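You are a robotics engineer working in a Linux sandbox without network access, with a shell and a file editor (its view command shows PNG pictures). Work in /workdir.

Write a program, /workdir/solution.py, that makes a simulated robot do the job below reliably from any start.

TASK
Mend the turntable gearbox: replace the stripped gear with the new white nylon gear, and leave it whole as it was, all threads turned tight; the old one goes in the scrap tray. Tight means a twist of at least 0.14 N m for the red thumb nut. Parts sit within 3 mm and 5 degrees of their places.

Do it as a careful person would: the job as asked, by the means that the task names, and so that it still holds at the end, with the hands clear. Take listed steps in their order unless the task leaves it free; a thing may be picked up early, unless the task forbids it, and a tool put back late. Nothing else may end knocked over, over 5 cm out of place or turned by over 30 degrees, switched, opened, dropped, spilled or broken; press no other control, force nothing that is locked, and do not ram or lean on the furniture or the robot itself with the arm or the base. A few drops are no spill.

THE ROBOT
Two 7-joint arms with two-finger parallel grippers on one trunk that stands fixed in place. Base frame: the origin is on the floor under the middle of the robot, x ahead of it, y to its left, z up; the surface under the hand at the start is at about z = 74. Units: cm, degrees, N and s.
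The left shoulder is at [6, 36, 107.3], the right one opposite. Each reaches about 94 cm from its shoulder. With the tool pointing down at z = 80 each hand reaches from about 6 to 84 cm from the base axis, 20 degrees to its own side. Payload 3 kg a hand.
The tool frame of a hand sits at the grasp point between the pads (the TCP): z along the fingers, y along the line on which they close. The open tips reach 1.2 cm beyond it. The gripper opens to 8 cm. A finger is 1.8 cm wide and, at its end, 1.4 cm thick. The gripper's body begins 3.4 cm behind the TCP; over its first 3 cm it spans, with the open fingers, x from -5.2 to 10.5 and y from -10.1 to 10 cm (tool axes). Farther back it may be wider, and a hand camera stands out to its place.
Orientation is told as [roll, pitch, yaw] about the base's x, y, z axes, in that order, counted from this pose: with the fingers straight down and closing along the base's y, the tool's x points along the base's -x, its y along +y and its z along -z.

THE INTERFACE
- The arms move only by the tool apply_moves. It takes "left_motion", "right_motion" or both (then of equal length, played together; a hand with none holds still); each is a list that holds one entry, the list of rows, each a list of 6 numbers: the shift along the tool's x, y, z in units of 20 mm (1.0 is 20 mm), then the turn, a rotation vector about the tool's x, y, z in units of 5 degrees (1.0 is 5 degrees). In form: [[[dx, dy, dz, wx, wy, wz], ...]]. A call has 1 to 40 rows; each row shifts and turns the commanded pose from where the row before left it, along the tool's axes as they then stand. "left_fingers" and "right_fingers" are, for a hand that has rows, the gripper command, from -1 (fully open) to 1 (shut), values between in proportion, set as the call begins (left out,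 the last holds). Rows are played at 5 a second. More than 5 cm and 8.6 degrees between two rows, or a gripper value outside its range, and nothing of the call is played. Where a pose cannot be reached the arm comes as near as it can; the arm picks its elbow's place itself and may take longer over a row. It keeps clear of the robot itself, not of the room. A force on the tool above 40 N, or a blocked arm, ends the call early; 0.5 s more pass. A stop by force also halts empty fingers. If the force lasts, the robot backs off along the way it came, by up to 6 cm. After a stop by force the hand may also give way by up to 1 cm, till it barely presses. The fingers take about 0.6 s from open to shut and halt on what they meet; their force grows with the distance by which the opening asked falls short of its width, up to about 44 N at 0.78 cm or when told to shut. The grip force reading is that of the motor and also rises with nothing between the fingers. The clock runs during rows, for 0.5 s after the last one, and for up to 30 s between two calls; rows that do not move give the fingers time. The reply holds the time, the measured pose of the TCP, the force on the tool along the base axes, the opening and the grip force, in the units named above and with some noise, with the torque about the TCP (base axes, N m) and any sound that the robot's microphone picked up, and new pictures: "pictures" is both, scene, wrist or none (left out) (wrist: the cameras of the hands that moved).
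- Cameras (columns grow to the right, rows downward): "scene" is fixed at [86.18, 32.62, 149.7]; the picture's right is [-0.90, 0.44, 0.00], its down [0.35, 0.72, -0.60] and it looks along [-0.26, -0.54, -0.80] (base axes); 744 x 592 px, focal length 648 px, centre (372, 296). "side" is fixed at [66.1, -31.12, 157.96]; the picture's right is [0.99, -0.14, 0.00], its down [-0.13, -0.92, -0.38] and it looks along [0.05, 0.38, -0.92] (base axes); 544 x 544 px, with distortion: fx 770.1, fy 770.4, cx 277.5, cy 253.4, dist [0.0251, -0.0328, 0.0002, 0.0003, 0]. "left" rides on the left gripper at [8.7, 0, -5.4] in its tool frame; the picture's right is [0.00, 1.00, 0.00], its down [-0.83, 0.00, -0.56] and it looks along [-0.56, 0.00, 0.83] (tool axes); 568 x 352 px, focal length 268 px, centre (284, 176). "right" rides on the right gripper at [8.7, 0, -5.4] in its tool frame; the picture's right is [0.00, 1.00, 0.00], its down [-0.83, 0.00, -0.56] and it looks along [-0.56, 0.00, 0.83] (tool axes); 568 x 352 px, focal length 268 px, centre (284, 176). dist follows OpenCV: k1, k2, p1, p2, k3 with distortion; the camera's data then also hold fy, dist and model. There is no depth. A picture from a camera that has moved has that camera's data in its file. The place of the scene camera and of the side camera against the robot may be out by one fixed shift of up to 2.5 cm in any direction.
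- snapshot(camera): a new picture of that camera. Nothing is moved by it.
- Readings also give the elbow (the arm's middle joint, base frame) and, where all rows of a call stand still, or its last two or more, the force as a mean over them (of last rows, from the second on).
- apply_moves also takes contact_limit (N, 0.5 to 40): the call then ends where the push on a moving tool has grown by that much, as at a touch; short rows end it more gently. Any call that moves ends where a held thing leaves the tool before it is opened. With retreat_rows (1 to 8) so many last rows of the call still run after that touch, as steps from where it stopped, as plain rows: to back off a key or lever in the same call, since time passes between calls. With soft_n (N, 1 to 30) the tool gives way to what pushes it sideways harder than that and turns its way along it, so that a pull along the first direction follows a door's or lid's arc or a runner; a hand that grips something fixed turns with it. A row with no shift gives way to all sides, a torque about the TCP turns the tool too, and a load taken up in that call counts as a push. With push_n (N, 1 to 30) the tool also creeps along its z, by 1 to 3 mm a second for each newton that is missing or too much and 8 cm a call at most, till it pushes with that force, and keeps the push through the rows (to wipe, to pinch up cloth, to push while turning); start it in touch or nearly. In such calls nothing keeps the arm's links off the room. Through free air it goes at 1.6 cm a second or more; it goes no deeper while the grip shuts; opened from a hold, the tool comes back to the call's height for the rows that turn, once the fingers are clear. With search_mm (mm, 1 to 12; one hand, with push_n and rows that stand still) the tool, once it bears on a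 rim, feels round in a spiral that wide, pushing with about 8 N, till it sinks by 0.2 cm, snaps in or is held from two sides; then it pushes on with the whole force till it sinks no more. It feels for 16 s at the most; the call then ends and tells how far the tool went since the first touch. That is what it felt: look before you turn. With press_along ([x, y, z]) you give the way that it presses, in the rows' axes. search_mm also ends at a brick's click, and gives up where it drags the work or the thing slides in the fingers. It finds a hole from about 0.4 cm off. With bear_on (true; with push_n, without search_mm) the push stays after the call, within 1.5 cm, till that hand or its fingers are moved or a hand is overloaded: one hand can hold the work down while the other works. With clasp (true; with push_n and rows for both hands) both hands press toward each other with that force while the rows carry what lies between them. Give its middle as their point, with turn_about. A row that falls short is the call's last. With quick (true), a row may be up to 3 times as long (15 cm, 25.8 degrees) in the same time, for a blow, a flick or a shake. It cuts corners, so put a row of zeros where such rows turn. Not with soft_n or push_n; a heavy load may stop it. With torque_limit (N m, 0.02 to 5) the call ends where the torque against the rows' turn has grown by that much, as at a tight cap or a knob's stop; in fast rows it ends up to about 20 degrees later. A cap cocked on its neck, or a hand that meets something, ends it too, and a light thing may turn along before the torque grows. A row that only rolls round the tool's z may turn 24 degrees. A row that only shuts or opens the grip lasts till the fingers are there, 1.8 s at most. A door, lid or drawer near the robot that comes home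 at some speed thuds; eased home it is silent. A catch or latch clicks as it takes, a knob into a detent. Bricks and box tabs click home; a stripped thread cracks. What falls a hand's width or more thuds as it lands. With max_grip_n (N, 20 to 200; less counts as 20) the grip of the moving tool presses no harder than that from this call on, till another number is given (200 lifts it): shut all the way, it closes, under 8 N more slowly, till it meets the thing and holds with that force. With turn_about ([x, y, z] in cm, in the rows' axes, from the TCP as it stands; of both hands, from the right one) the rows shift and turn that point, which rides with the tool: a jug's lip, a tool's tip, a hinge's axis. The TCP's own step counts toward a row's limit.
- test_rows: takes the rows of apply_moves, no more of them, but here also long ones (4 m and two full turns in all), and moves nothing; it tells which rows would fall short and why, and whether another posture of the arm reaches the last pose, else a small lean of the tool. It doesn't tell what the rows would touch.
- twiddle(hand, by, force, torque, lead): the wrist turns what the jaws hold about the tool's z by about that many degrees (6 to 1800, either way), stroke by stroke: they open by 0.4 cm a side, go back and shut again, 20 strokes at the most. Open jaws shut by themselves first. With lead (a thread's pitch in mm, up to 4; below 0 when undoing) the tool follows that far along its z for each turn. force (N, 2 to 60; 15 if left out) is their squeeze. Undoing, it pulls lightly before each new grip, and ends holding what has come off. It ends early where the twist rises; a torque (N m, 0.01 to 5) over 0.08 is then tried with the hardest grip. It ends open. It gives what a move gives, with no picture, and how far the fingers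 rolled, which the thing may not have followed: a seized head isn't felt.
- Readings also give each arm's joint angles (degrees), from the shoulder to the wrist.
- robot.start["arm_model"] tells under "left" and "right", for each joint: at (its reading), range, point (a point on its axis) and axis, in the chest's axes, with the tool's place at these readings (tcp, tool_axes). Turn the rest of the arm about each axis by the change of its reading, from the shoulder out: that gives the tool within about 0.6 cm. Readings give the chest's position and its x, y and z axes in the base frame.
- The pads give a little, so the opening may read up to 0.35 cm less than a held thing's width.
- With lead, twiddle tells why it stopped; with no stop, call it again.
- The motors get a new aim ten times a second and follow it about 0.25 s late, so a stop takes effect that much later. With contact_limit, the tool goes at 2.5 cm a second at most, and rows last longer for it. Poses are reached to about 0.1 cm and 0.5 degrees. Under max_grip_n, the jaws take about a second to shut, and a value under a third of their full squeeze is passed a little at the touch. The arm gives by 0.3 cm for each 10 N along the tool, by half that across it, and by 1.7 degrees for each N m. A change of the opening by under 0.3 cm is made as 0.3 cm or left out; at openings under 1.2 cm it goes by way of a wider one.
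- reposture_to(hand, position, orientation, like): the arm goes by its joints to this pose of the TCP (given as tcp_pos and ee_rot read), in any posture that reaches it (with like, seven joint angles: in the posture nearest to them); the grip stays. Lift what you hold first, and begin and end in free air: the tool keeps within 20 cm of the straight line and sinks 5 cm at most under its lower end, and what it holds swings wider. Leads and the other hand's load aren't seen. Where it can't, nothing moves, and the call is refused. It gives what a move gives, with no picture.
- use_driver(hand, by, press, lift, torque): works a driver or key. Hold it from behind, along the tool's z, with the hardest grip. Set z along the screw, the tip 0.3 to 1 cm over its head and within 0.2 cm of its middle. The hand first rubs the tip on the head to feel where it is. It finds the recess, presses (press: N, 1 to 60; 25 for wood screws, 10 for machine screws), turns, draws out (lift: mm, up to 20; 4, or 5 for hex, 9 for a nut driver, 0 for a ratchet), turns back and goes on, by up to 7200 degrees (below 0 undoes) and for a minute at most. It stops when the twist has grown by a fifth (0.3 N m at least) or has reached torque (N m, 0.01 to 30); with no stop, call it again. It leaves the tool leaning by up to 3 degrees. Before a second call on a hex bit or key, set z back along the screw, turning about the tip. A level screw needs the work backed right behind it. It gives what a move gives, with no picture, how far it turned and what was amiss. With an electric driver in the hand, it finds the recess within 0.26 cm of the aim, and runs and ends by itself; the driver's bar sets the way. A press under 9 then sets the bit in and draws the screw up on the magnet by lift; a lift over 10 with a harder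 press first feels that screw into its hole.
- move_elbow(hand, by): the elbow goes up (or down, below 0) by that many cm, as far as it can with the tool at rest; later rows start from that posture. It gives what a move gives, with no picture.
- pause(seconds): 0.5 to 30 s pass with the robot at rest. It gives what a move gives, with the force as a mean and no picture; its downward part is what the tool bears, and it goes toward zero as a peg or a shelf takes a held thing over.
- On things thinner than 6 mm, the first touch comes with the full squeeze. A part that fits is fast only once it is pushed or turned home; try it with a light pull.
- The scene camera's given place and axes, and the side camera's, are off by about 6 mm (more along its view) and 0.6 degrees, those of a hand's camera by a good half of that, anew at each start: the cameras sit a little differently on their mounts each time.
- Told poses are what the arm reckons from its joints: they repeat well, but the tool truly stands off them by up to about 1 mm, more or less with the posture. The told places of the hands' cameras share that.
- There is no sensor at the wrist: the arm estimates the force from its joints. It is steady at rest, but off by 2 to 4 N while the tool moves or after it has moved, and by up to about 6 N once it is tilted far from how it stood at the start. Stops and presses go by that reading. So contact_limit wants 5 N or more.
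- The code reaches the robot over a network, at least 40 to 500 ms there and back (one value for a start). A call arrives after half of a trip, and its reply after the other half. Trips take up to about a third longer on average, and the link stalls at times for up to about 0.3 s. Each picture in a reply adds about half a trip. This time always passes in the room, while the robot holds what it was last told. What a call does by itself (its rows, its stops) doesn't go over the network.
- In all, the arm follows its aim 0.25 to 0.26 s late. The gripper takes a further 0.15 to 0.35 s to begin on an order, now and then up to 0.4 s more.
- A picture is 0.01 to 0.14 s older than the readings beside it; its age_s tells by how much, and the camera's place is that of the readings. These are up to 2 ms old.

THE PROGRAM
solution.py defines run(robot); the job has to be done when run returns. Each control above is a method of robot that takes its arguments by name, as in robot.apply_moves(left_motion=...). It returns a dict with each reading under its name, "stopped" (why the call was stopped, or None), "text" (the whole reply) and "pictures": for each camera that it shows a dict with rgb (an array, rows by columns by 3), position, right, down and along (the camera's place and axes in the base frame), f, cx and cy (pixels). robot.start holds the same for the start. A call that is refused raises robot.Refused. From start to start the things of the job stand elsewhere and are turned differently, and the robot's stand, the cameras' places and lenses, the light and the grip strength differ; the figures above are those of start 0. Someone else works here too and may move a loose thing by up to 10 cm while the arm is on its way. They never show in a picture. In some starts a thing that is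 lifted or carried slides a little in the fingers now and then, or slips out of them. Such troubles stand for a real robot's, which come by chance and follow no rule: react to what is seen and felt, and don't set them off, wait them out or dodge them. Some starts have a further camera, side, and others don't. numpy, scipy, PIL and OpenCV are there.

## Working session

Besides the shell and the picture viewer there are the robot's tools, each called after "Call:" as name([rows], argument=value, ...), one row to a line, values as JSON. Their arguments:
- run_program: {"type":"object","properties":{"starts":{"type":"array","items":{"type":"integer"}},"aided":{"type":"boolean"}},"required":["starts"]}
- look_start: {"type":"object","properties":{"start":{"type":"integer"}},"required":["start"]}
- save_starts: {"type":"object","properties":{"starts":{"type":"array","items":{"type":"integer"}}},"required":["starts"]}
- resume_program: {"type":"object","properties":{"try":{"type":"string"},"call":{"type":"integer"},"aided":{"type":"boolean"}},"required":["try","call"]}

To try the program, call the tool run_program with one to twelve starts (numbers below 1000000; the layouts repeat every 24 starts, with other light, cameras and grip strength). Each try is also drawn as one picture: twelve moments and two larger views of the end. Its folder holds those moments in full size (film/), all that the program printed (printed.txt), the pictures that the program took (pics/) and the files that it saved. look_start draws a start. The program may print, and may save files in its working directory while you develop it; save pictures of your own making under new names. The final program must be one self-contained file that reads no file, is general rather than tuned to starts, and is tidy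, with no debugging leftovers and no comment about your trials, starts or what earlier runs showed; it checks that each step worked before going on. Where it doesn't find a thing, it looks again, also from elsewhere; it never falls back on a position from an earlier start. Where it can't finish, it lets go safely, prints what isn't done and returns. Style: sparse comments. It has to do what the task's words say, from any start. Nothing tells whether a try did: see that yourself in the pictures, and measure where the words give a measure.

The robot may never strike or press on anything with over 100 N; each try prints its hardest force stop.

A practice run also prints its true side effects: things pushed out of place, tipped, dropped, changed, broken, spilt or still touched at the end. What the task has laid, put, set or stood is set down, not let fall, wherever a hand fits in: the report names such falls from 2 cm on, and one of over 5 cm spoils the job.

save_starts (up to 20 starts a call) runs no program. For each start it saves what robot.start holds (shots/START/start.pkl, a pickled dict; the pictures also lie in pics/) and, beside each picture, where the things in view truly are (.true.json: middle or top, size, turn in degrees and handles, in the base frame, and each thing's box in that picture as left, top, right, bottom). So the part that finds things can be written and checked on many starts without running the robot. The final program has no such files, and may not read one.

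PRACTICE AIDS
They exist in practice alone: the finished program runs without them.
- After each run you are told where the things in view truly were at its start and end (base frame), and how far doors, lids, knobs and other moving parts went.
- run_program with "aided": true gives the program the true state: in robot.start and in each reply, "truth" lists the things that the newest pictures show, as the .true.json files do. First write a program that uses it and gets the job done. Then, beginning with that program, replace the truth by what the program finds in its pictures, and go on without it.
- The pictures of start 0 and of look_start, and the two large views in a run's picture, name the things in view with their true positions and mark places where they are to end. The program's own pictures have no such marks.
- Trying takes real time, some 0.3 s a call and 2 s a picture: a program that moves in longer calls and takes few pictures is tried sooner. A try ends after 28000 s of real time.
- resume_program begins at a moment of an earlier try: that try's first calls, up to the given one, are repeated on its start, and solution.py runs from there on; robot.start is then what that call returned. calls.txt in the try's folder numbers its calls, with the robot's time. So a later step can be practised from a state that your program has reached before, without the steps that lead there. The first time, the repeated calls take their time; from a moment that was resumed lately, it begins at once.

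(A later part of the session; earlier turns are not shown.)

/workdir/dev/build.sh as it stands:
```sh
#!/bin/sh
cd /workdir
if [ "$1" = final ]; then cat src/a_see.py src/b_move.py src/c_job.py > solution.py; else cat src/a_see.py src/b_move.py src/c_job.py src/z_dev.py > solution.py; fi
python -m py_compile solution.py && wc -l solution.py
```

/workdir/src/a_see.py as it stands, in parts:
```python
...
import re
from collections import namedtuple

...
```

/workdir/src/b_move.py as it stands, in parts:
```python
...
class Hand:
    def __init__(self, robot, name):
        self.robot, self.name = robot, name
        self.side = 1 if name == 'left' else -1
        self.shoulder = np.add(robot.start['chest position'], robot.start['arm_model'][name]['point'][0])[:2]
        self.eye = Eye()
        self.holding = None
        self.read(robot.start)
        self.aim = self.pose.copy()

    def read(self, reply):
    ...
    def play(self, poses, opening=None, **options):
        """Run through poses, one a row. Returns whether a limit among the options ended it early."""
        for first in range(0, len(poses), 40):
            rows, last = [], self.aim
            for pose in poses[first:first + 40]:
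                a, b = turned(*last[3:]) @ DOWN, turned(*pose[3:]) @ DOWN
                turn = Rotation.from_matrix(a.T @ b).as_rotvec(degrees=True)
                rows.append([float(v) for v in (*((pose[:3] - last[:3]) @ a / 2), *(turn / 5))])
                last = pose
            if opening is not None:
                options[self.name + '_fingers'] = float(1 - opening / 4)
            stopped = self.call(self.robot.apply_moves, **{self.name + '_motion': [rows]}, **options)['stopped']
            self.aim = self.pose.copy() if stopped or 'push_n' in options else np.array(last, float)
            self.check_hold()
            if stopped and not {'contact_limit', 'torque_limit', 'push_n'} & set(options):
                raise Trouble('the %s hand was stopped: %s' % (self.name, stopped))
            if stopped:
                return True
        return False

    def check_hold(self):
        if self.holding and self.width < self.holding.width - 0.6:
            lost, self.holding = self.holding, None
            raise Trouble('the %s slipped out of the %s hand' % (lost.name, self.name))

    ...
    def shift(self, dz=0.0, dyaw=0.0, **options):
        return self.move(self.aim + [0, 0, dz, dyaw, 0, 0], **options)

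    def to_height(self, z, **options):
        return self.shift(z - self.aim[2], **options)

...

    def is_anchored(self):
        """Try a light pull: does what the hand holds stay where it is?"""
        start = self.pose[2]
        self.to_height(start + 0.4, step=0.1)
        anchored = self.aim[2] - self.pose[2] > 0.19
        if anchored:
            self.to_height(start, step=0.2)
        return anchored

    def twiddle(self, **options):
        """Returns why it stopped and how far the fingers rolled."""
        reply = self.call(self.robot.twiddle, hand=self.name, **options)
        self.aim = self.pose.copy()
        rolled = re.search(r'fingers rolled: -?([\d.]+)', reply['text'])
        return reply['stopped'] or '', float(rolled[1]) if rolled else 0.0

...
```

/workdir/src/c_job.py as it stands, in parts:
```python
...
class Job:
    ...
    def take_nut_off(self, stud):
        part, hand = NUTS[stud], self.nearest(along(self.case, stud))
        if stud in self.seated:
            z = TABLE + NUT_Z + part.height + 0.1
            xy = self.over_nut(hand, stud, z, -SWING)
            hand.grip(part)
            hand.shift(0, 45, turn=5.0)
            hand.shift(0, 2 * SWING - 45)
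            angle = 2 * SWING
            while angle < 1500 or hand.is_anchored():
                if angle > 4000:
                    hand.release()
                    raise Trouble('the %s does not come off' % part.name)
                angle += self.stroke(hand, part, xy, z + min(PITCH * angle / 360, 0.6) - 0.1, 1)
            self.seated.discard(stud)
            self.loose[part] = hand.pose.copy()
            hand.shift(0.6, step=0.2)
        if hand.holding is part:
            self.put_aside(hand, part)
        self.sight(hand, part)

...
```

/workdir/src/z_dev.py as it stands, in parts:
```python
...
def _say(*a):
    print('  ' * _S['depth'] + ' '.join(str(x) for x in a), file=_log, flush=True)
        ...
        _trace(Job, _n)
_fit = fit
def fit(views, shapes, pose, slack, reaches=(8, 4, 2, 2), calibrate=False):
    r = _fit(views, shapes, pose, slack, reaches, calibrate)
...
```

Call:
run_program(starts=[0,2,4,5,6,7,8,9,10,11,12,13], aided=true)

```text
start 0: the program ran to its end; ended at 282 s after 170 calls; force stops 0; side effects: none; picture: runs/024_start0/film.png
truly, at the start (base frame, cm): gearbox case middle [79.3, -4.3, 77.4], turned 3.0 degrees; brass gear middle [76.4, -6.3, 78.4], turned 3.0 degrees; white nylon gear middle [76.8, 10.8, 75.0], turned -8.0 degrees; black gear middle [83.1, -5.9, 78.4], turned 3.0 degrees; gearbox cover middle [79.4, -6.1, 79.8], turned 3.0 degrees; red thumb nut middle [72.2, -6.5, 80.9], turned 3.0 degrees; red thumb nut middle [86.6, -5.8, 80.9], turned 3.0 degrees; stripped gear middle [79.7, -6.1, 78.4], turned 3.0 degrees; scrap tray top [79.2, -19.2, 74.4], turned -90.0 degrees; blue t-shirt middle [74.5, 28.4, 76.6], its own corners (two of the hem, then the upper outer ends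) [[65.7, 33.1, 74.2], [77.3, 21.3, 74.2], [79.2, 23.5, 75.6], [72.3, 35.8, 74.1]], the middle of its top edge [85.2, 22.0, 74.8], 20% lying open; rack jaw middle [88.5, 7.5, 76.5], turned 165.0 degrees; orange t-shirt middle [76.5, -36.5, 76.6], its own corners (two of the hem, then the upper outer ends) [[77.9, -26.6, 74.2], [70.8, -41.6, 74.2], [73.5, -42.6, 75.6], [82.7, -31.9, 74.1]], the middle of its top edge [74.1, -48.8, 74.8], 20% lying open; scrap tray middle [79.2, -19.2, 75.4], turned -90.0 degrees
truly, at the end (base frame, cm): gearbox case middle [67.5, -8.9, 77.4], turned 22.0 degrees; brass gear middle [65.4, -11.7, 78.4], turned 22.0 degrees; white nylon gear middle [76.8, 10.8, 75.0], turned -8.0 degrees; black gear middle [71.6, -9.2, 78.4], turned 31.0 degrees; gearbox cover middle [68.1, -10.6, 79.8], turned 22.0 degrees; red thumb nut middle [61.5, -13.3, 81.3], turned -176.0 degrees; red thumb nut middle [74.8, -7.8, 80.9], turned 22.0 degrees; stripped gear middle [68.4, -10.5, 78.4], turned 28.0 degrees; scrap tray top [79.2, -19.2, 74.4], turned -90.0 degrees; blue t-shirt middle [74.5, 28.4, 76.6], its own corners (two of the hem, then the upper outer ends) [[65.7, 33.1, 74.2], [77.3, 21.3, 74.2], [79.2, 23.5, 75.6], [72.3, 35.8, 74.1]], the middle of its top edge [85.2, 22.0, 74.8], 20% lying open; orange t-shirt middle [76.5, -36.5, 76.6], its own corners (two of the hem, then the upper outer ends) [[77.9, -26.6, 74.2], [70.8, -41.6, 74.2], [73.5, -42.6, 75.6], [82.7, -31.9, 74.1]], the middle of its top edge [74.1, -48.8, 74.8], 20% lying open; folded teal t-shirt middle [73.4, 53.1, 77.1], turned -89.0 degrees; folded teal t-shirt middle [73.7, 52.3, 75.0], turned -91.0 degrees; scrap tray middle [79.2, -19.2, 75.4], turned -90.0 degrees
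T#141 set_down: the first nut slipped out of the right hand

start 2: the program ran to its end; ended at 246 s after 124 calls; force stops 0; side effects: none; picture: runs/024_start2/film.png
truly, at the start (base frame, cm): gearbox case middle [66.8, -0.7, 77.4], turned -14.0 degrees; brass gear middle [63.4, -1.7, 78.4], turned -14.0 degrees; white nylon gear middle [75.5, 11.2, 75.0], turned 19.0 degrees; black gear middle [70.0, -3.3, 78.4], turned -14.0 degrees; gearbox cover middle [66.4, -2.5, 79.8], turned -14.0 degrees; red thumb nut middle [59.4, -0.8, 80.9], turned -14.0 degrees; red thumb nut middle [73.4, -4.1, 80.9], turned -14.0 degrees; stripped gear middle [66.7, -2.5, 78.4], turned -14.0 degrees; scrap tray top [70.7, -14.8, 74.4], turned 15.0 degrees; orange t-shirt middle [76.5, -36.5, 76.6], its own corners (two of the hem, then the upper outer ends) [[77.9, -26.6, 74.2], [70.8, -41.6, 74.2], [73.5, -42.6, 75.6], [82.7, -31.9, 74.1]], the middle of its top edge [74.1, -48.8, 74.8], 20% lying open; scrap tray middle [70.7, -14.8, 75.4], turned 15.0 degrees; blue t-shirt middle [74.5, 28.4, 76.6], its own corners (two of the hem, then the upper outer ends) [[65.7, 33.1, 74.2], [77.3, 21.3, 74.2], [79.2, 23.5, 75.6], [72.3, 35.8, 74.1]], the middle of its top edge [85.2, 22.0, 74.8], 20% lying open; rack jaw middle [88.5, 7.5, 76.5], turned 165.0 degrees
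truly, at the end (base frame, cm): gearbox case middle [63.1, -6.2, 77.4], turned 24.0 degrees; brass gear middle [61.1, -9.1, 78.4], turned 22.0 degrees; white nylon gear middle [75.5, 11.2, 75.0], turned 19.0 degrees; black gear middle [67.2, -6.4, 78.4], turned 23.0 degrees; gearbox cover middle [63.8, -7.9, 79.8], turned 24.0 degrees; red thumb nut middle [57.2, -10.8, 81.3], turned 108.0 degrees; red thumb nut middle [70.4, -5.0, 80.9], turned 24.0 degrees; stripped gear middle [64.1, -7.8, 78.4], turned 22.0 degrees; scrap tray top [70.7, -14.8, 74.4], turned 15.0 degrees; blue t-shirt middle [74.5, 28.4, 76.6], its own corners (two of the hem, then the upper outer ends) [[65.7, 33.1, 74.2], [77.3, 21.3, 74.2], [79.2, 23.5, 75.6], [72.3, 35.8, 74.1]], the middle of its top edge [85.2, 22.0, 74.8], 20% lying open; orange t-shirt middle [76.5, -36.5, 76.6], its own corners (two of the hem, then the upper outer ends) [[77.9, -26.6, 74.2], [70.8, -41.6, 74.2], [73.5, -42.6, 75.6], [82.7, -31.9, 74.1]], the middle of its top edge [74.1, -48.8, 74.8], 20% lying open; scrap tray middle [70.7, -14.8, 75.4], turned 15.0 degrees; folded teal t-shirt middle [73.4, 53.1, 77.1], turned -89.0 degrees; folded teal t-shirt middle [73.7, 52.3, 75.0], turned -91.0 degrees
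T#94 set_down: the first nut slipped out of the right hand

start 4: the program ran to its end; ended at 273 s after 153 calls; force stops 0; side effects: none; picture: runs/024_start4/film.png
truly, at the start (base frame, cm): gearbox case middle [72.4, 6.7, 77.4], turned -32.0 degrees; brass gear middle [68.9, 6.7, 78.4], turned -32.0 degrees; white nylon gear middle [84.1, 21.1, 75.0], turned 13.0 degrees; black gear middle [74.6, 3.2, 78.4], turned -32.0 degrees; gearbox cover middle [71.5, 5.2, 79.8], turned -32.0 degrees; red thumb nut middle [65.3, 8.9, 80.9], turned -32.0 degrees; red thumb nut middle [77.6, 1.4, 80.9], turned -32.0 degrees; stripped gear middle [71.7, 5.0, 78.4], turned -32.0 degrees; scrap tray top [74.1, -12.0, 74.4], turned -106.0 degrees; scrap tray middle [74.1, -12.0, 75.4], turned -106.0 degrees; orange t-shirt middle [81.5, -26.5, 76.6], its own corners (two of the hem, then the upper outer ends) [[82.9, -16.6, 74.2], [75.8, -31.6, 74.2], [78.5, -32.6, 75.6], [87.7, -21.9, 74.1]], the middle of its top edge [79.1, -38.8, 74.8], 20% lying open
truly, at the end (base frame, cm): gearbox case middle [67.2, 15.5, 77.4], turned -66.0 degrees; brass gear middle [64.4, 17.4, 78.4], turned -65.0 degrees; white nylon gear middle [84.1, 21.1, 75.0], turned 13.0 degrees; black gear middle [67.1, 11.3, 78.4], turned -67.0 degrees; gearbox cover middle [65.6, 14.7, 79.8], turned -66.0 degrees; red thumb nut middle [62.7, 21.3, 81.3], turned 96.0 degrees; red thumb nut middle [68.5, 8.1, 80.9], turned -66.0 degrees; stripped gear middle [65.7, 14.4, 78.4], turned -67.0 degrees; scrap tray top [74.1, -12.0, 74.4], turned -106.0 degrees; blue t-shirt middle [79.5, 38.4, 76.6], its own corners (two of the hem, then the upper outer ends) [[70.7,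 43.1, 74.2], [82.3, 31.3, 74.2], [84.2, 33.5, 75.6], [77.3, 45.8, 74.1]], the middle of its top edge [90.2, 32.0, 74.8], 20% lying open; rack jaw middle [93.5, 17.5, 76.5], turned 165.0 degrees; scrap tray middle [74.1, -12.0, 75.4], turned -106.0 degrees; orange t-shirt middle [81.5, -26.5, 76.6], its own corners (two of the hem, then the upper outer ends) [[82.9, -16.6, 74.2], [75.8, -31.6, 74.2], [78.5, -32.6, 75.6], [87.7, -21.9, 74.1]], the middle of its top edge [79.1, -38.8, 74.8], 20% lying open
T#143 set_down: the left hand met something on its way down
T#146 set_down: the left hand met something on its way down
T#150 set_down: the left hand met something on its way down
Not done: take the first nut off (the left hand met something on its way down)
T#153 finish: the first nut slipped out of the left hand
CRASH 1, in check_hold
    raise Trouble('the %s slipped out of the %s hand' % (lost.name, self.name))
<run_path>.Trouble: the first nut slipped out of the left hand

start 5: the program ran to its end; ended at 217 s after 125 calls; force stops 0; side effects: none; picture: runs/024_start5/film.png
truly, at the start (base frame, cm): gearbox case middle [66.8, -9.7, 77.4], turned -17.0 degrees; brass gear middle [63.4, -10.6, 78.4], turned -17.0 degrees; white nylon gear middle [77.2, 7.3, 75.0], turned -25.0 degrees; black gear middle [69.9, -12.5, 78.4], turned -17.0 degrees; gearbox cover middle [66.3, -11.4, 79.8], turned -17.0 degrees; red thumb nut middle [59.4, -9.4, 80.9], turned -17.0 degrees; red thumb nut middle [73.2, -13.5, 80.9], turned -17.0 degrees; stripped gear middle [66.6, -11.5, 78.4], turned -17.0 degrees; scrap tray top [73.8, -24.7, 74.4], turned -93.0 degrees; orange t-shirt middle [76.5, -41.5, 76.6], its own corners (two of the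 hem, then the upper outer ends) [[77.9, -31.6, 74.2], [70.8, -46.6, 74.2], [73.5, -47.6, 75.6], [82.7, -36.9, 74.1]], the middle of its top edge [74.1, -53.8, 74.8], 20% lying open; scrap tray middle [73.8, -24.7, 75.4], turned -93.0 degrees; blue t-shirt middle [74.5, 23.4, 76.6], its own corners (two of the hem, then the upper outer ends) [[65.7, 28.1, 74.2], [77.3, 16.3, 74.2], [79.2, 18.5, 75.6], [72.3, 30.8, 74.1]], the middle of its top edge [85.2, 17.0, 74.8], 20% lying open; rack jaw middle [88.5, 2.5, 76.5], turned 165.0 degrees
truly, at the end (base frame, cm): gearbox case middle [64.0, -16.2, 77.4], turned 26.0 degrees; brass gear middle [62.1, -19.1, 78.4], turned 27.0 degrees; white nylon gear middle [77.2, 7.3, 75.0], turned -25.0 degrees; black gear middle [68.1, -16.1, 78.4], turned 26.0 degrees; gearbox cover middle [64.8, -17.8, 79.8], turned 26.0 degrees; red thumb nut middle [58.3, -21.0, 81.3], turned 96.0 degrees; red thumb nut middle [71.2, -14.6, 80.9], turned 26.0 degrees; stripped gear middle [65.0, -17.7, 78.4], turned 26.0 degrees; scrap tray top [73.9, -24.8, 74.4], turned -93.0 degrees; folded teal t-shirt middle [73.4, 48.1, 77.1], turned -89.0 degrees; scrap tray middle [73.9, -24.8, 75.4], turned -93.0 degrees; blue t-shirt middle [74.5, 23.4, 76.6], its own corners (two of the hem, then the upper outer ends) [[65.7, 28.1, 74.2], [77.3, 16.3, 74.2], [79.2, 18.5, 75.6], [72.3, 30.8, 74.1]], the middle of its top edge [85.2, 17.0, 74.8], 20% lying open; orange t-shirt middle [76.5, -41.5, 76.6], its own corners (two of the hem, then the upper outer ends) [[77.9, -31.6, 74.2], [70.8, -46.6, 74.2], [73.5, -47.6, 75.6], [82.7, -36.9, 74.1]], the middle of its top edge [74.1, -53.8, 74.8], 20% lying open; folded teal t-shirt middle [73.7, 47.3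, 75.0], turned -91.0 degrees
T#96 set_down: the first nut slipped out of the right hand

start 6: the program ran to its end; ended at 205 s after 104 calls; force stops 0; side effects: none; picture: runs/024_start6/film.png
truly, at the start (base frame, cm): gearbox case middle [69.3, 9.8, 77.4], turned 3.0 degrees; brass gear middle [66.4, 7.9, 78.4], turned 3.0 degrees; white nylon gear middle [79.7, 22.9, 75.0], turned -24.0 degrees; black gear middle [73.1, 8.2, 78.4], turned 3.0 degrees; gearbox cover middle [69.4, 8.0, 79.8], turned 3.0 degrees; red thumb nut middle [62.2, 7.7, 80.9], turned 3.0 degrees; red thumb nut middle [76.6, 8.3, 80.9], turned 3.0 degrees; stripped gear middle [69.7, 8.0, 78.4], turned 3.0 degrees; scrap tray top [77.7, -6.1, 74.4], turned 83.0 degrees; orange t-shirt middle [76.5, -26.5, 76.6], its own corners (two of the hem, then the upper outer ends) [[77.9, -16.6, 74.2], [70.8, -31.6, 74.2], [73.5, -32.6, 75.6], [82.7, -21.9, 74.1]], the middle of its top edge [74.1, -38.8, 74.8], 20% lying open; blue t-shirt middle [74.5, 38.4, 76.6], its own corners (two of the hem, then the upper outer ends) [[65.7, 43.1, 74.2], [77.3, 31.3, 74.2], [79.2, 33.5, 75.6], [72.3, 45.8, 74.1]], the middle of its top edge [85.2, 32.0, 74.8], 20% lying open; scrap tray middle [77.7, -6.1, 75.4], turned 83.0 degrees
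truly, at the end (base frame, cm): gearbox case middle [67.7, -1.2, 77.4], turned -67.0 degrees; brass gear middle [64.9, 0.8, 78.4], turned -67.0 degrees; white nylon gear middle [79.7, 22.9, 75.0], turned -24.0 degrees; black gear middle [67.4, -5.3, 78.4], turned -67.0 degrees; gearbox cover middle [66.0, -1.9, 79.8], turned -67.0 degrees; red thumb nut middle [63.2, 4.7, 80.9], turned -67.0 degrees; red thumb nut middle [68.8, -8.6, 81.4], turned -173.0 degrees; stripped gear middle [66.1, -2.2, 78.4], turned -67.0 degrees; scrap tray top [77.7, -6.1, 74.4], turned 83.0 degrees; scrap tray middle [77.7, -6.1, 75.4], turned 83.0 degrees; orange t-shirt middle [76.5, -26.5, 76.6], its own corners (two of the hem, then the upper outer ends) [[77.9, -16.6, 74.2], [70.8, -31.6, 74.2], [73.5, -32.6, 75.6], [82.7, -21.9, 74.1]], the middle of its top edge [74.1, -38.8, 74.8], 20% lying open; rack jaw middle [88.5, 17.5, 76.5], turned 165.0 degrees
T#95 set_down: the left hand met something on its way down
T#99 set_down: the left hand met something on its way down
T#103 set_down: the left hand met something on its way down
Not done: take the first nut off (the left hand met something on its way down)
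T#104 finish: the first nut slipped out of the left hand
CRASH 1, in check_hold
    raise Trouble('the %s slipped out of the %s hand' % (lost.name, self.name))
<run_path>.Trouble: the first nut slipped out of the left hand

start 7: the program ran to its end; ended at 273 s after 155 calls; force stops 0; side effects: drive nut is still touched; picture: runs/024_start7/film.png
truly, at the start (base frame, cm): gearbox case middle [74.2, -6.3, 77.4], turned -1.0 degrees; brass gear middle [71.1, -8.1, 78.4], turned -1.0 degrees; white nylon gear middle [76.1, 4.4, 75.0], turned -5.0 degrees; black gear middle [77.8, -8.2, 78.4], turned -1.0 degrees; gearbox cover middle [74.1, -8.1, 79.8], turned -1.0 degrees; red thumb nut middle [66.9, -8.0, 80.9], turned -1.0 degrees; red thumb nut middle [81.3, -8.3, 80.9], turned -1.0 degrees; stripped gear middle [74.4, -8.1, 78.4], turned -1.0 degrees; scrap tray top [72.2, -22.1, 74.4], turned -85.0 degrees; blue t-shirt middle [74.5, 23.4, 76.6], its own corners (two of the hem, then the upper outer ends) [[65.7, 28.1, 74.2], [77.3, 16.3, 74.2], [79.2, 18.5, 75.6], [72.3, 30.8, 74.1]], the middle of its top edge [85.2, 17.0, 74.8], 20% lying open; scrap tray middle [72.2, -22.1, 75.4], turned -85.0 degrees; orange t-shirt middle [76.5, -41.5, 76.6], its own corners (two of the hem, then the upper outer ends) [[77.9, -31.6, 74.2], [70.8, -46.6, 74.2], [73.5, -47.6, 75.6], [82.7, -36.9, 74.1]], the middle of its top edge [74.1, -53.8, 74.8], 20% lying open
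truly, at the end (base frame, cm): gearbox case middle [62.4, -23.8, 79.4], turned -77.0 degrees; brass gear middle [59.9, -21.1, 79.6], turned -77.0 degrees; white nylon gear middle [76.1, 4.4, 75.0], turned -5.0 degrees; black gear middle [61.4, -27.4, 81.3], turned -77.0 degrees; gearbox cover middle [60.5, -23.6, 81.7], turned -77.0 degrees; red thumb nut middle [58.9, -16.5, 80.9], turned -77.0 degrees; red thumb nut middle [62.0, -30.0, 85.1], turned 136.0 degrees; stripped gear middle [60.6, -24.2, 80.4], turned -77.0 degrees; scrap tray top [72.2, -22.1, 74.4], turned -85.0 degrees; scrap tray middle [72.2, -22.1, 75.4], turned -85.0 degrees; orange t-shirt middle [76.5, -41.5, 76.6], its own corners (two of the hem, then the upper outer ends) [[77.9, -31.6, 74.2], [70.8, -46.6, 74.2], [73.5, -47.6, 75.6], [82.7, -36.9, 74.1]], the middle of its top edge [74.1, -53.8, 74.8], 20% lying open; folded teal t-shirt middle [73.4, 48.1, 77.1], turned -89.0 degrees; blue t-shirt middle [74.5, 23.4, 76.6], its own corners (two of the hem, then the upper outer ends) [[65.7, 28.1, 74.2], [77.3, 16.3, 74.2], [79.2, 18.5, 75.6], [72.3, 30.8, 74.1]], the middle of its top edge [85.2, 17.0, 74.8], 20% lying open; folded teal t-shirt middle [73.7, 47.3, 75.0], turned -91.0 degrees; rack jaw middle [88.5, 2.5, 76.5], turned 165.0 degrees
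T#144 set_down: the right hand met something on its way down
T#148 set_down: the right hand met something on its way down
T#152 set_down: the right hand met something on its way down
Not done: take the first nut off (the right hand met something on its way down)

start 8: the program ran to its end; ended at 284 s after 173 calls; force stops 0; side effects: none; picture: runs/024_start8/film.png
truly, at the start (base frame, cm): gearbox case middle [74.8, 2.1, 77.4], turned -8.0 degrees; brass gear middle [71.5, 0.7, 78.4], turned -8.0 degrees; white nylon gear middle [76.2, 16.4, 75.0], turned -16.0 degrees; black gear middle [78.2, -0.3, 78.4], turned -8.0 degrees; gearbox cover middle [74.5, 0.3, 79.8], turned -8.0 degrees; red thumb nut middle [67.4, 1.3, 80.9], turned -8.0 degrees; red thumb nut middle [81.6, -0.8, 80.9], turned -8.0 degrees; stripped gear middle [74.8, 0.2, 78.4], turned -8.0 degrees; scrap tray top [69.2, -14.0, 74.4], turned -122.0 degrees; scrap tray middle [69.2, -14.0, 75.4], turned -122.0 degrees; blue t-shirt middle [74.5, 33.4, 76.6], its own corners (two of the hem, then the upper outer ends) [[65.7, 38.1, 74.2], [77.3, 26.3, 74.2], [79.2, 28.5, 75.6], [72.3, 40.8, 74.1]], the middle of its top edge [85.2, 27.0, 74.8], 20% lying open; orange t-shirt middle [76.5, -31.5, 76.6], its own corners (two of the hem, then the upper outer ends) [[77.9, -21.6, 74.2], [70.8, -36.6, 74.2], [73.5, -37.6, 75.6], [82.7, -26.9, 74.1]], the middle of its top edge [74.1, -43.8, 74.8], 20% lying open
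truly, at the end (base frame, cm): gearbox case middle [65.3, -3.5, 77.4], turned 17.0 degrees; brass gear middle [63.0, -6.1, 78.4], turned 16.0 degrees; white nylon gear middle [76.2, 16.4, 75.0], turned -16.0 degrees; black gear middle [69.4, -4.1, 78.4], turned 17.0 degrees; gearbox cover middle [65.9, -5.2, 79.8], turned 17.0 degrees; red thumb nut middle [59.0, -7.3, 81.3], turned 129.0 degrees; red thumb nut middle [72.8, -3.0, 80.9], turned 17.0 degrees; stripped gear middle [66.2, -5.1, 78.4], turned 17.0 degrees; scrap tray top [70.0, -17.0, 74.4], turned -129.0 degrees; blue t-shirt middle [74.5, 33.4, 76.6], its own corners (two of the hem, then the upper outer ends) [[65.7, 38.1, 74.2], [77.3, 26.3, 74.2], [79.2, 28.5, 75.6], [72.3, 40.8, 74.1]], the middle of its top edge [85.2, 27.0, 74.8], 20% lying open; orange t-shirt middle [76.5, -31.5, 76.6], its own corners (two of the hem, then the upper outer ends) [[77.9, -21.6, 74.2], [70.8, -36.6, 74.2], [73.5, -37.6, 75.6], [82.7, -26.9, 74.1]], the middle of its top edge [74.1, -43.8, 74.8], 20% lying open; scrap tray middle [70.0, -17.0, 75.4], turned -129.0 degrees; folded teal t-shirt middle [73.4, 58.1, 77.1], turned -89.0 degrees; folded teal t-shirt middle [73.7, 57.3, 75.0], turned -91.0 degrees
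T#144 set_down: the first nut slipped out of the right hand

start 9: the program ran to its end; ended at 175 s after 104 calls; force stops 0; side effects: drive nut is still touched; picture: runs/024_start9/film.png
truly, at the start (base frame, cm): gearbox case middle [64.3, -3.7, 77.4], turned 21.0 degrees; brass gear middle [62.1, -6.5, 78.4], turned 21.0 degrees; white nylon gear middle [77.8, 13.9, 75.0], turned 25.0 degrees; black gear middle [68.4, -4.1, 78.4], turned 21.0 degrees; gearbox cover middle [64.9, -5.4, 79.8], turned 21.0 degrees; red thumb nut middle [58.2, -8.0, 80.9], turned 21.0 degrees; red thumb nut middle [71.6, -2.8, 80.9], turned 21.0 degrees; stripped gear middle [65.2, -5.3, 78.4], turned 21.0 degrees; scrap tray top [69.0, -22.2, 74.4], turned -96.0 degrees; blue t-shirt middle [74.5, 28.4, 76.6], its own corners (two of the hem, then the upper outer ends) [[65.7, 33.1, 74.2], [77.3, 21.3, 74.2], [79.2, 23.5, 75.6], [72.3, 35.8, 74.1]], the middle of its top edge [85.2, 22.0, 74.8], 20% lying open; rack jaw middle [88.5, 7.5, 76.5], turned 165.0 degrees; scrap tray middle [69.0, -22.2, 75.4], turned -96.0 degrees; orange t-shirt middle [76.5, -36.5, 76.6], its own corners (two of the hem, then the upper outer ends) [[77.9, -26.6, 74.2], [70.8, -41.6, 74.2], [73.5, -42.6, 75.6], [82.7, -31.9, 74.1]], the middle of its top edge [74.1, -48.8, 74.8], 20% lying open; folded teal t-shirt middle [73.4, 53.1, 77.1], turned -89.0 degrees; folded teal t-shirt middle [73.7, 52.3, 75.0], turned -91.0 degrees
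truly, at the end (base frame, cm): gearbox case middle [60.7, -23.8, 79.2], turned 85.0 degrees; brass gear middle [62.3, -26.6, 80.9], turned 85.0 degrees; white nylon gear middle [77.8, 13.9, 75.0], turned 25.0 degrees; black gear middle [62.9, -20.2, 79.3], turned 85.0 degrees; gearbox cover middle [62.6, -23.4, 81.6], turned 85.0 degrees; red thumb nut middle [62.0, -30.0, 84.8], turned 152.0 degrees; red thumb nut middle [63.2, -16.2, 80.9], turned 85.0 degrees; stripped gear middle [62.6, -23.4, 80.1], turned 85.0 degrees; scrap tray top [70.4, -22.8, 74.4], turned -95.0 degrees; scrap tray middle [70.4, -22.8, 75.4], turned -95.0 degrees; orange t-shirt middle [76.5, -36.5, 76.6], its own corners (two of the hem, then the upper outer ends) [[77.9, -26.6, 74.2], [70.8, -41.6, 74.2], [73.5, -42.6, 75.6], [82.7, -31.9, 74.1]], the middle of its top edge [74.1, -48.8, 74.8], 20% lying open; blue t-shirt middle [74.5, 28.4, 76.6], its own corners (two of the hem, then the upper outer ends) [[65.7, 33.1, 74.2], [77.3, 21.3, 74.2], [79.2, 23.5, 75.6], [72.3, 35.8, 74.1]], the middle of its top edge [85.2, 22.0, 74.8], 20% lying open; folded teal t-shirt middle [73.4, 53.1, 77.1], turned -89.0 degrees; folded teal t-shirt middle [73.7, 52.3, 75.0], turned -91.0 degrees
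T#94 set_down: the right hand met something on its way down
T#97 set_down: the right hand met something on its way down
T#101 set_down: the right hand met something on its way down
Not done: take the first nut off (the right hand met something on its way down)

start 10: the program ran to its end; ended at 269 s after 170 calls; force stops 0; side effects: none; picture: runs/024_start10/film.png
truly, at the start (base frame, cm): gearbox case middle [74.3, -4.9, 77.4], turned 0.0 degrees; brass gear middle [71.3, -6.7, 78.4], turned 0.0 degrees; white nylon gear middle [81.1, 8.6, 75.0], turned 1.0 degrees; black gear middle [78.0, -6.7, 78.4], turned 0.0 degrees; gearbox cover middle [74.3, -6.7, 79.8], turned 0.0 degrees; red thumb nut middle [67.1, -6.7, 80.9], turned 0.0 degrees; red thumb nut middle [81.5, -6.7, 80.9], turned 0.0 degrees; stripped gear middle [74.6, -6.7, 78.4], turned 0.0 degrees; scrap tray top [75.3, -18.1, 74.4], turned -96.0 degrees; blue t-shirt middle [79.5, 28.4, 76.6], its own corners (two of the hem, then the upper outer ends) [[70.7, 33.1, 74.2], [82.3, 21.3, 74.2], [84.2, 23.5, 75.6], [77.3, 35.8, 74.1]], the middle of its top edge [90.2, 22.0, 74.8], 20% lying open; rack jaw middle [93.5, 7.5, 76.5], turned 165.0 degrees; scrap tray middle [75.3, -18.1, 75.4], turned -96.0 degrees
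truly, at the end (base frame, cm): gearbox case middle [67.3, -11.3, 77.4], turned 37.0 degrees; brass gear middle [66.1, -14.5, 78.4], turned 37.0 degrees; white nylon gear middle [81.1, 8.6, 75.0], turned 1.0 degrees; black gear middle [71.4, -10.5, 78.4], turned 37.0 degrees; gearbox cover middle [68.4, -12.7, 79.8], turned 37.0 degrees; red thumb nut middle [62.7, -17.1, 81.3], turned 144.0 degrees; red thumb nut middle [74.2, -8.4, 80.9], turned 37.0 degrees; stripped gear middle [68.7, -12.5, 78.4], turned 37.0 degrees; scrap tray top [76.5, -20.1, 74.4], turned -95.0 degrees; blue t-shirt middle [79.5, 28.4, 76.6], its own corners (two of the hem, then the upper outer ends) [[70.7, 33.1, 74.2], [82.3, 21.3, 74.2], [84.2, 23.5, 75.6], [77.3, 35.8, 74.1]], the middle of its top edge [90.2, 22.0, 74.8], 20% lying open; scrap tray middle [76.5, -20.1, 75.4], turned -95.0 degrees; orange t-shirt middle [81.5, -36.5, 76.6], its own corners (two of the hem, then the upper outer ends) [[82.9, -26.6, 74.2], [75.8, -41.6, 74.2], [78.5, -42.6, 75.6], [87.7, -31.9, 74.1]], the middle of its top edge [79.1, -48.8, 74.8], 20% lying open; folded teal t-shirt middle [78.4, 53.1, 77.1], turned -89.0 degrees; folded teal t-shirt middle [78.7, 52.3, 75.0], turned -91.0 degrees
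T#141 set_down: the first nut slipped out of the right hand

start 11: the program ran to its end; ended at 249 s after 152 calls; force stops 0; side effects: none; picture: runs/024_start11/film.png
truly, at the start (base frame, cm): gearbox case middle [72.6, -8.9, 77.4], turned 34.0 degrees; brass gear middle [71.1, -12.1, 78.4], turned 34.0 degrees; white nylon gear middle [79.4, 5.0, 75.0], turned -14.0 degrees; black gear middle [76.7, -8.3, 78.4], turned 34.0 degrees; gearbox cover middle [73.6, -10.4, 79.8], turned 34.0 degrees; red thumb nut middle [67.6, -14.4, 80.9], turned 34.0 degrees; red thumb nut middle [79.6, -6.4, 80.9], turned 34.0 degrees; stripped gear middle [73.9, -10.2, 78.4], turned 34.0 degrees; scrap tray top [74.1, -28.5, 74.4], turned -88.0 degrees; scrap tray middle [74.1, -28.5, 75.4], turned -88.0 degrees; orange t-shirt middle [81.5, -41.5, 76.6], its own corners (two of the hem, then the upper outer ends) [[82.9, -31.6, 74.2], [75.8, -46.6, 74.2], [78.5, -47.6, 75.6], [87.7, -36.9, 74.1]], the middle of its top edge [79.1, -53.8, 74.8], 20% lying open; blue t-shirt middle [79.5, 23.4, 76.6], its own corners (two of the hem, then the upper outer ends) [[70.7, 28.1, 74.2], [82.3, 16.3, 74.2], [84.2, 18.5, 75.6], [77.3, 30.8, 74.1]], the middle of its top edge [90.2, 17.0, 74.8], 20% lying open; folded teal t-shirt middle [78.4, 48.1, 77.1], turned -89.0 degrees; folded teal t-shirt middle [78.7, 47.3, 75.0], turned -91.0 degrees
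truly, at the end (base frame, cm): gearbox case middle [64.1, -19.8, 77.4], turned 64.0 degrees; brass gear middle [64.4, -23.2, 78.4], turned 64.0 degrees; white nylon gear middle [79.4, 5.0, 75.0], turned -14.0 degrees; black gear middle [67.3, -17.2, 78.4], turned 64.0 degrees; gearbox cover middle [65.7, -20.6, 79.8], turned 64.0 degrees; red thumb nut middle [62.5, -27.0, 81.3], turned 141.0 degrees; red thumb nut middle [68.9, -14.1, 80.9], turned 64.0 degrees; stripped gear middle [65.8, -20.3, 78.4], turned 64.0 degrees; scrap tray top [74.1, -28.5, 74.4], turned -88.0 degrees; scrap tray middle [74.1, -28.5, 75.4], turned -88.0 degrees; orange t-shirt middle [81.5, -41.5, 76.6], its own corners (two of the hem, then the upper outer ends) [[82.9, -31.6, 74.2], [75.8, -46.6, 74.2], [78.5, -47.6, 75.6], [87.7, -36.9, 74.1]], the middle of its top edge [79.1, -53.8, 74.8], 20% lying open; blue t-shirt middle [79.5, 23.4, 76.6], its own corners (two of the hem, then the upper outer ends) [[70.7, 28.1, 74.2], [82.3, 16.3, 74.2], [84.2, 18.5, 75.6], [77.3, 30.8, 74.1]], the middle of its top edge [90.2, 17.0, 74.8], 20% lying open; rack jaw middle [93.5, 2.5, 76.5], turned 165.0 degrees
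T#141 set_down: the right hand met something on its way down
T#145 set_down: the right hand met something on its way down
T#149 set_down: the right hand met something on its way down
Not done: take the first nut off (the right hand met something on its way down)
T#152 finish: the first nut slipped out of the right hand
CRASH , in check_hold
    raise Trouble('the %s slipped out of the %s hand' % (lost.name, self.name))
<run_path>.Trouble: the first nut slipped out of the right hand

start 12: the program ran to its end; ended at 292 s after 152 calls; force stops 0; side effects: none; picture: runs/024_start12/film.png
truly, at the start (base frame, cm): gearbox case middle [76.1, 5.8, 77.4], turned 18.0 degrees; brass gear middle [73.8, 3.1, 78.4], turned 18.0 degrees; white nylon gear middle [73.8, 19.2, 75.0], turned -24.0 degrees; black gear middle [80.1, 5.2, 78.4], turned 18.0 degrees; gearbox cover middle [76.6, 4.1, 79.8], turned 18.0 degrees; red thumb nut middle [69.8, 1.8, 80.9], turned 18.0 degrees; red thumb nut middle [83.5, 6.3, 80.9], turned 18.0 degrees; stripped gear middle [76.9, 4.2, 78.4], turned 18.0 degrees; scrap tray top [74.3, -9.6, 74.4], turned -95.0 degrees; orange t-shirt middle [76.5, -26.5, 76.6], its own corners (two of the hem, then the upper outer ends) [[77.9, -16.6, 74.2], [70.8, -31.6, 74.2], [73.5, -32.6, 75.6], [82.7, -21.9, 74.1]], the middle of its top edge [74.1, -38.8, 74.8], 20% lying open; scrap tray middle [74.3, -9.6, 75.4], turned -95.0 degrees; blue t-shirt middle [74.5, 38.4, 76.6], its own corners (two of the hem, then the upper outer ends) [[65.7, 43.1, 74.2], [77.3, 31.3, 74.2], [79.2, 33.5, 75.6], [72.3, 45.8, 74.1]], the middle of its top edge [85.2, 32.0, 74.8], 20% lying open; rack jaw middle [88.5, 17.5, 76.5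], turned 165.0 degrees
truly, at the end (base frame, cm): gearbox case middle [66.9, 14.1, 77.4], turned -45.0 degrees; brass gear middle [63.5, 14.9, 78.4], turned -45.0 degrees; white nylon gear middle [73.8, 19.2, 75.0], turned -24.0 degrees; black gear middle [68.2, 10.2, 78.4], turned -45.0 degrees; gearbox cover middle [65.6, 12.8, 79.8], turned -45.0 degrees; red thumb nut middle [60.5, 17.9, 81.4], turned -91.0 degrees; red thumb nut middle [70.7, 7.7, 80.9], turned -45.0 degrees; stripped gear middle [65.9, 12.6, 78.4], turned -45.0 degrees; scrap tray top [74.3, -9.6, 74.4], turned -95.0 degrees; blue t-shirt middle [74.5, 38.4, 76.6], its own corners (two of the hem, then the upper outer ends) [[65.7, 43.1, 74.2], [77.3, 31.3, 74.2], [79.2, 33.5, 75.6], [72.3, 45.8, 74.1]], the middle of its top edge [85.2, 32.0, 74.8], 20% lying open; rack jaw middle [88.5, 17.5, 76.5], turned 165.0 degrees; scrap tray middle [74.3, -9.6, 75.4], turned -95.0 degrees; orange t-shirt middle [76.5, -26.5, 76.6], its own corners (two of the hem, then the upper outer ends) [[77.9, -16.6, 74.2], [70.8, -31.6, 74.2], [73.5, -32.6, 75.6], [82.7, -21.9, 74.1]], the middle of its top edge [74.1, -38.8, 74.8], 20% lying open; folded teal t-shirt middle [73.4, 63.1, 77.1], turned -89.0 degrees; folded teal t-shirt middle [73.7, 62.3, 75.0], turned -91.0 degrees
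T#142 set_down: the left hand met something on its way down
T#145 set_down: the left hand met something on its way down
T#149 set_down: the left hand met something on its way down
Not done: take the first nut off (the left hand met something on its way down)
T#152 finish: the first nut slipped out of the left hand
CRASH 1, in check_hold
    raise Trouble('the %s slipped out of the %s hand' % (lost.name, self.name))
<run_path>.Trouble: the first nut slipped out of the left hand

start 13: the program ran to its end; ended at 185 s after 105 calls; force stops 0; side effects: none; picture: runs/024_start13/film.png
truly, at the start (base frame, cm): gearbox case middle [67.0, 10.6, 77.4], turned 6.0 degrees; brass gear middle [64.2, 8.5, 78.4], turned 6.0 degrees; white nylon gear middle [79.1, 22.2, 75.0], turned -2.0 degrees; black gear middle [70.9, 9.2, 78.4], turned 6.0 degrees; gearbox cover middle [67.2, 8.8, 79.8], turned 6.0 degrees; red thumb nut middle [60.1, 8.1, 80.9], turned 6.0 degrees; red thumb nut middle [74.4, 9.5, 80.9], turned 6.0 degrees; stripped gear middle [67.5, 8.9, 78.4], turned 6.0 degrees; scrap tray top [77.8, -5.0, 74.4], turned 41.0 degrees; blue t-shirt middle [74.5, 38.4, 76.6], its own corners (two of the hem, then the upper outer ends) [[65.7, 43.1, 74.2], [77.3, 31.3, 74.2], [79.2, 33.5, 75.6], [72.3, 45.8, 74.1]], the middle of its top edge [85.2, 32.0, 74.8], 20% lying open; orange t-shirt middle [76.5, -26.5, 76.6], its own corners (two of the hem, then the upper outer ends) [[77.9, -16.6, 74.2], [70.8, -31.6, 74.2], [73.5, -32.6, 75.6], [82.7, -21.9, 74.1]], the middle of its top edge [74.1, -38.8, 74.8], 20% lying open; scrap tray middle [77.8, -5.0, 75.4], turned 41.0 degrees
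truly, at the end (base frame, cm): gearbox case middle [65.3, 21.6, 77.4], turned -68.0 degrees; brass gear middle [62.5, 23.7, 78.4], turned -68.0 degrees; white nylon gear middle [79.1, 22.2, 75.0], turned -2.0 degrees; black gear middle [65.0, 17.5, 78.4], turned -69.0 degrees; gearbox cover middle [63.6, 20.9, 79.8], turned -68.0 degrees; red thumb nut middle [60.9, 27.6, 81.4], turned -134.0 degrees; red thumb nut middle [66.3, 14.2, 80.9], turned -68.0 degrees; stripped gear middle [63.8, 20.6, 78.4], turned -68.0 degrees; scrap tray top [77.8, -5.0, 74.4], turned 41.0 degrees; blue t-shirt middle [74.5, 38.4, 76.6], its own corners (two of the hem, then the upper outer ends) [[65.7, 43.1, 74.2], [77.3, 31.3, 74.2], [79.2, 33.5, 75.6], [72.3, 45.8, 74.1]], the middle of its top edge [85.2, 32.0, 74.8], 20% lying open; rack jaw middle [88.5, 17.5, 76.5], turned 165.0 degrees; orange t-shirt middle [76.5, -26.5, 76.6], its own corners (two of the hem, then the upper outer ends) [[77.9, -16.6, 74.2], [70.8, -31.6, 74.2], [73.5, -32.6, 75.6], [82.7, -21.9, 74.1]], the middle of its top edge [74.1, -38.8, 74.8], 20% lying open; scrap tray middle [77.8, -5.0, 75.4], turned 41.0 degrees
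T#96 set_down: the left hand met something on its way down
T#99 set_down: the left hand met something on its way down
T#102 set_down: the left hand met something on its way down
Not done: take the first nut off (the left hand met something on its way down)
T#105 finish: the first nut slipped out of the left hand
CRASH 1, in check_hold
    raise Trouble('the %s slipped out of the %s hand' % (lost.name, self.name))
<run_path>.Trouble: the first nut slipped out of the left hand
```

```bash
cd /workdir; for s in 2 6; do grep -B7 -A3 "> put_aside" runs/024_start$s/log.txt | head -11 | cut -c1-130; done; grep -h END runs/024_start*/log.txt | head -3
```

```text
    #85 170 r  [59.42, -0.78, 82.28] [-0.1, -0.1, -161.4] F [0.7, 0.0, -1.4] w 3.58 0.0 fingers=0.10 
    #86 173 r  [59.39, -0.81, 82.25] [0.2, -0.2, -42.2] F [1.2, 1.0, 1.3] w 3.58 0.0  
    #87 175 r  [59.41, -0.8, 82.25] [-0.2, -0.2, -41.8] F [2.8, -1.1, 0.5] w 2.09 21.4 max_grip_n=25.00 fingers=1.00 
    #88 179 r  [59.29, -0.76, 82.33] [-0.1, -0.2, -161.1] F [-3.1, -0.7, -1.2] w 2.08 21.4  
  < stroke 240.70 
  #89 181 r  [59.47, -0.84, 82.76] [-0.1, -0.1, -161.4] F [2.9, -0.5, -8.2] w 2.08 26.1  
  #90 183 r  [59.52, -0.81, 83.25] [-0.2, -0.2, -161.5] F [4.2, -2.4, -10.6] w 2.07 26.3  
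  > put_aside right first nut
    > free_spot [ 59.52  -0.81  83.25 198.5   -0.2   -0.2 ] first nut [[right,0.00]]
    < free_spot [58.02 -9.81] 
    > set_down right [58.02 -9.81] 74.00 [arr,arr]
    #86 173 l  [76.66, 8.3, 82.27] [0.1, 0.2, 53.6] F [0.8, -1.6, -0.3] w 3.56 0.1 fingers=0.10 
    #87 176 l  [76.66, 8.28, 82.26] [0.0, 0.2, 173.1] F [0.2, -0.5, 0.7] w 3.56 0.1  
    #88 179 l  [76.65, 8.3, 82.27] [0.1, 0.2, 173.5] F [0.2, -0.7, 0.4] w 2.06 22.1 max_grip_n=25.00 fingers=1.00 
    #89 182 l  [76.59, 8.27, 82.35] [0.0, 0.3, 53.7] F [-3.9, 1.4, 2.1] w 2.06 21.7  
  < stroke 240.20 
  #90 184 l  [76.57, 8.29, 82.62] [0.0, 0.3, 53.4] F [-2.8, -0.8, -9.2] w 2.08 21.7  
  #91 185 l  [76.57, 8.3, 83.19] [-0.3, 0.3, 53.4] F [-2.8, -1.3, -10.5] w 2.06 21.9  
  > put_aside left first nut
    > free_spot [76.57  8.3  83.19 53.4   0.3  -0.3 ] first nut [[left,0.00]]
    < free_spot [67.57 -6.7 ] 
    > set_down left [67.57 -6.7 ] 74.00 [arr,arr]
END sim 282 real 404 calls 170 pics 38 troubles 1
END sim 269 real 393 calls 170 pics 38 troubles 1
END sim 249 real 398 calls 152 pics 30 troubles 4
```

```bash
cd /workdir; python - <<'E'
p='src/b_move.py'; s=open(p).read()
a=s.index("    def is_anchored"); b=s.index("    def twiddle")
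s=s[:a]+'''    def is_anchored(self):
        """Lift a little: does the gearbox's weight hang on what the hand holds? If so, go back down."""
        start, pulls = self.pose[2], []
        for rise, least in ((0.4, 6.0), (0.7, 5.0), (1.0, 4.0)):
            self.to_height(start + rise, step=0.15)
            self.read(self.robot.pause(seconds=0.5))
            pulls.append(np.median(self.unloaded) - self.force[2])
            if np.mean(pulls) > least:
                self.to_height(start, step=0.2)
                return True
        return False

'''+s[b:]
s=s.replace("""            self.check_hold()
            if stopped and not""","""            if not (stopped or self.holding or options):
                self.unloaded.append(self.force[2])
            self.check_hold()
            if stopped and not""")
s=s.replace("        self.holding = None\n        self.read(robot.start)","        self.holding = None\n        self.unloaded = deque([0.0], 9)\n        self.read(robot.start)")
open(p,'w').write(s)
p='src/a_see.py'; s=open(p).read()
s=s.replace("import namedtuple","import deque, namedtuple")
open(p,'w').write(s)
p='src/c_job.py'; s=open(p).read()
s=s.replace("            hand.shift(0.6, step=0.2)\n        if hand.holding is part","        if hand.holding is part")
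s=s.replace("while angle < 1500 or","while angle < 1900 or")
open(p,'w').write(s)
p='src/z_dev.py'; s=open(p).read()
s=s.replace("_fit = fit\n","""_anch = Hand.is_anchored
def _anchored(self):
    r = _anch(self); _say('ANCHORED', r, 'base %.1f' % np.median(self.unloaded)); return r
Hand.is_anchored = _anchored
_fit = fit
""")
open(p,'w').write(s)
E
dev/build.sh; python dev/lint.py
```

```text
1137 solution.py
undefined set()
no attr set()
unused set()
```

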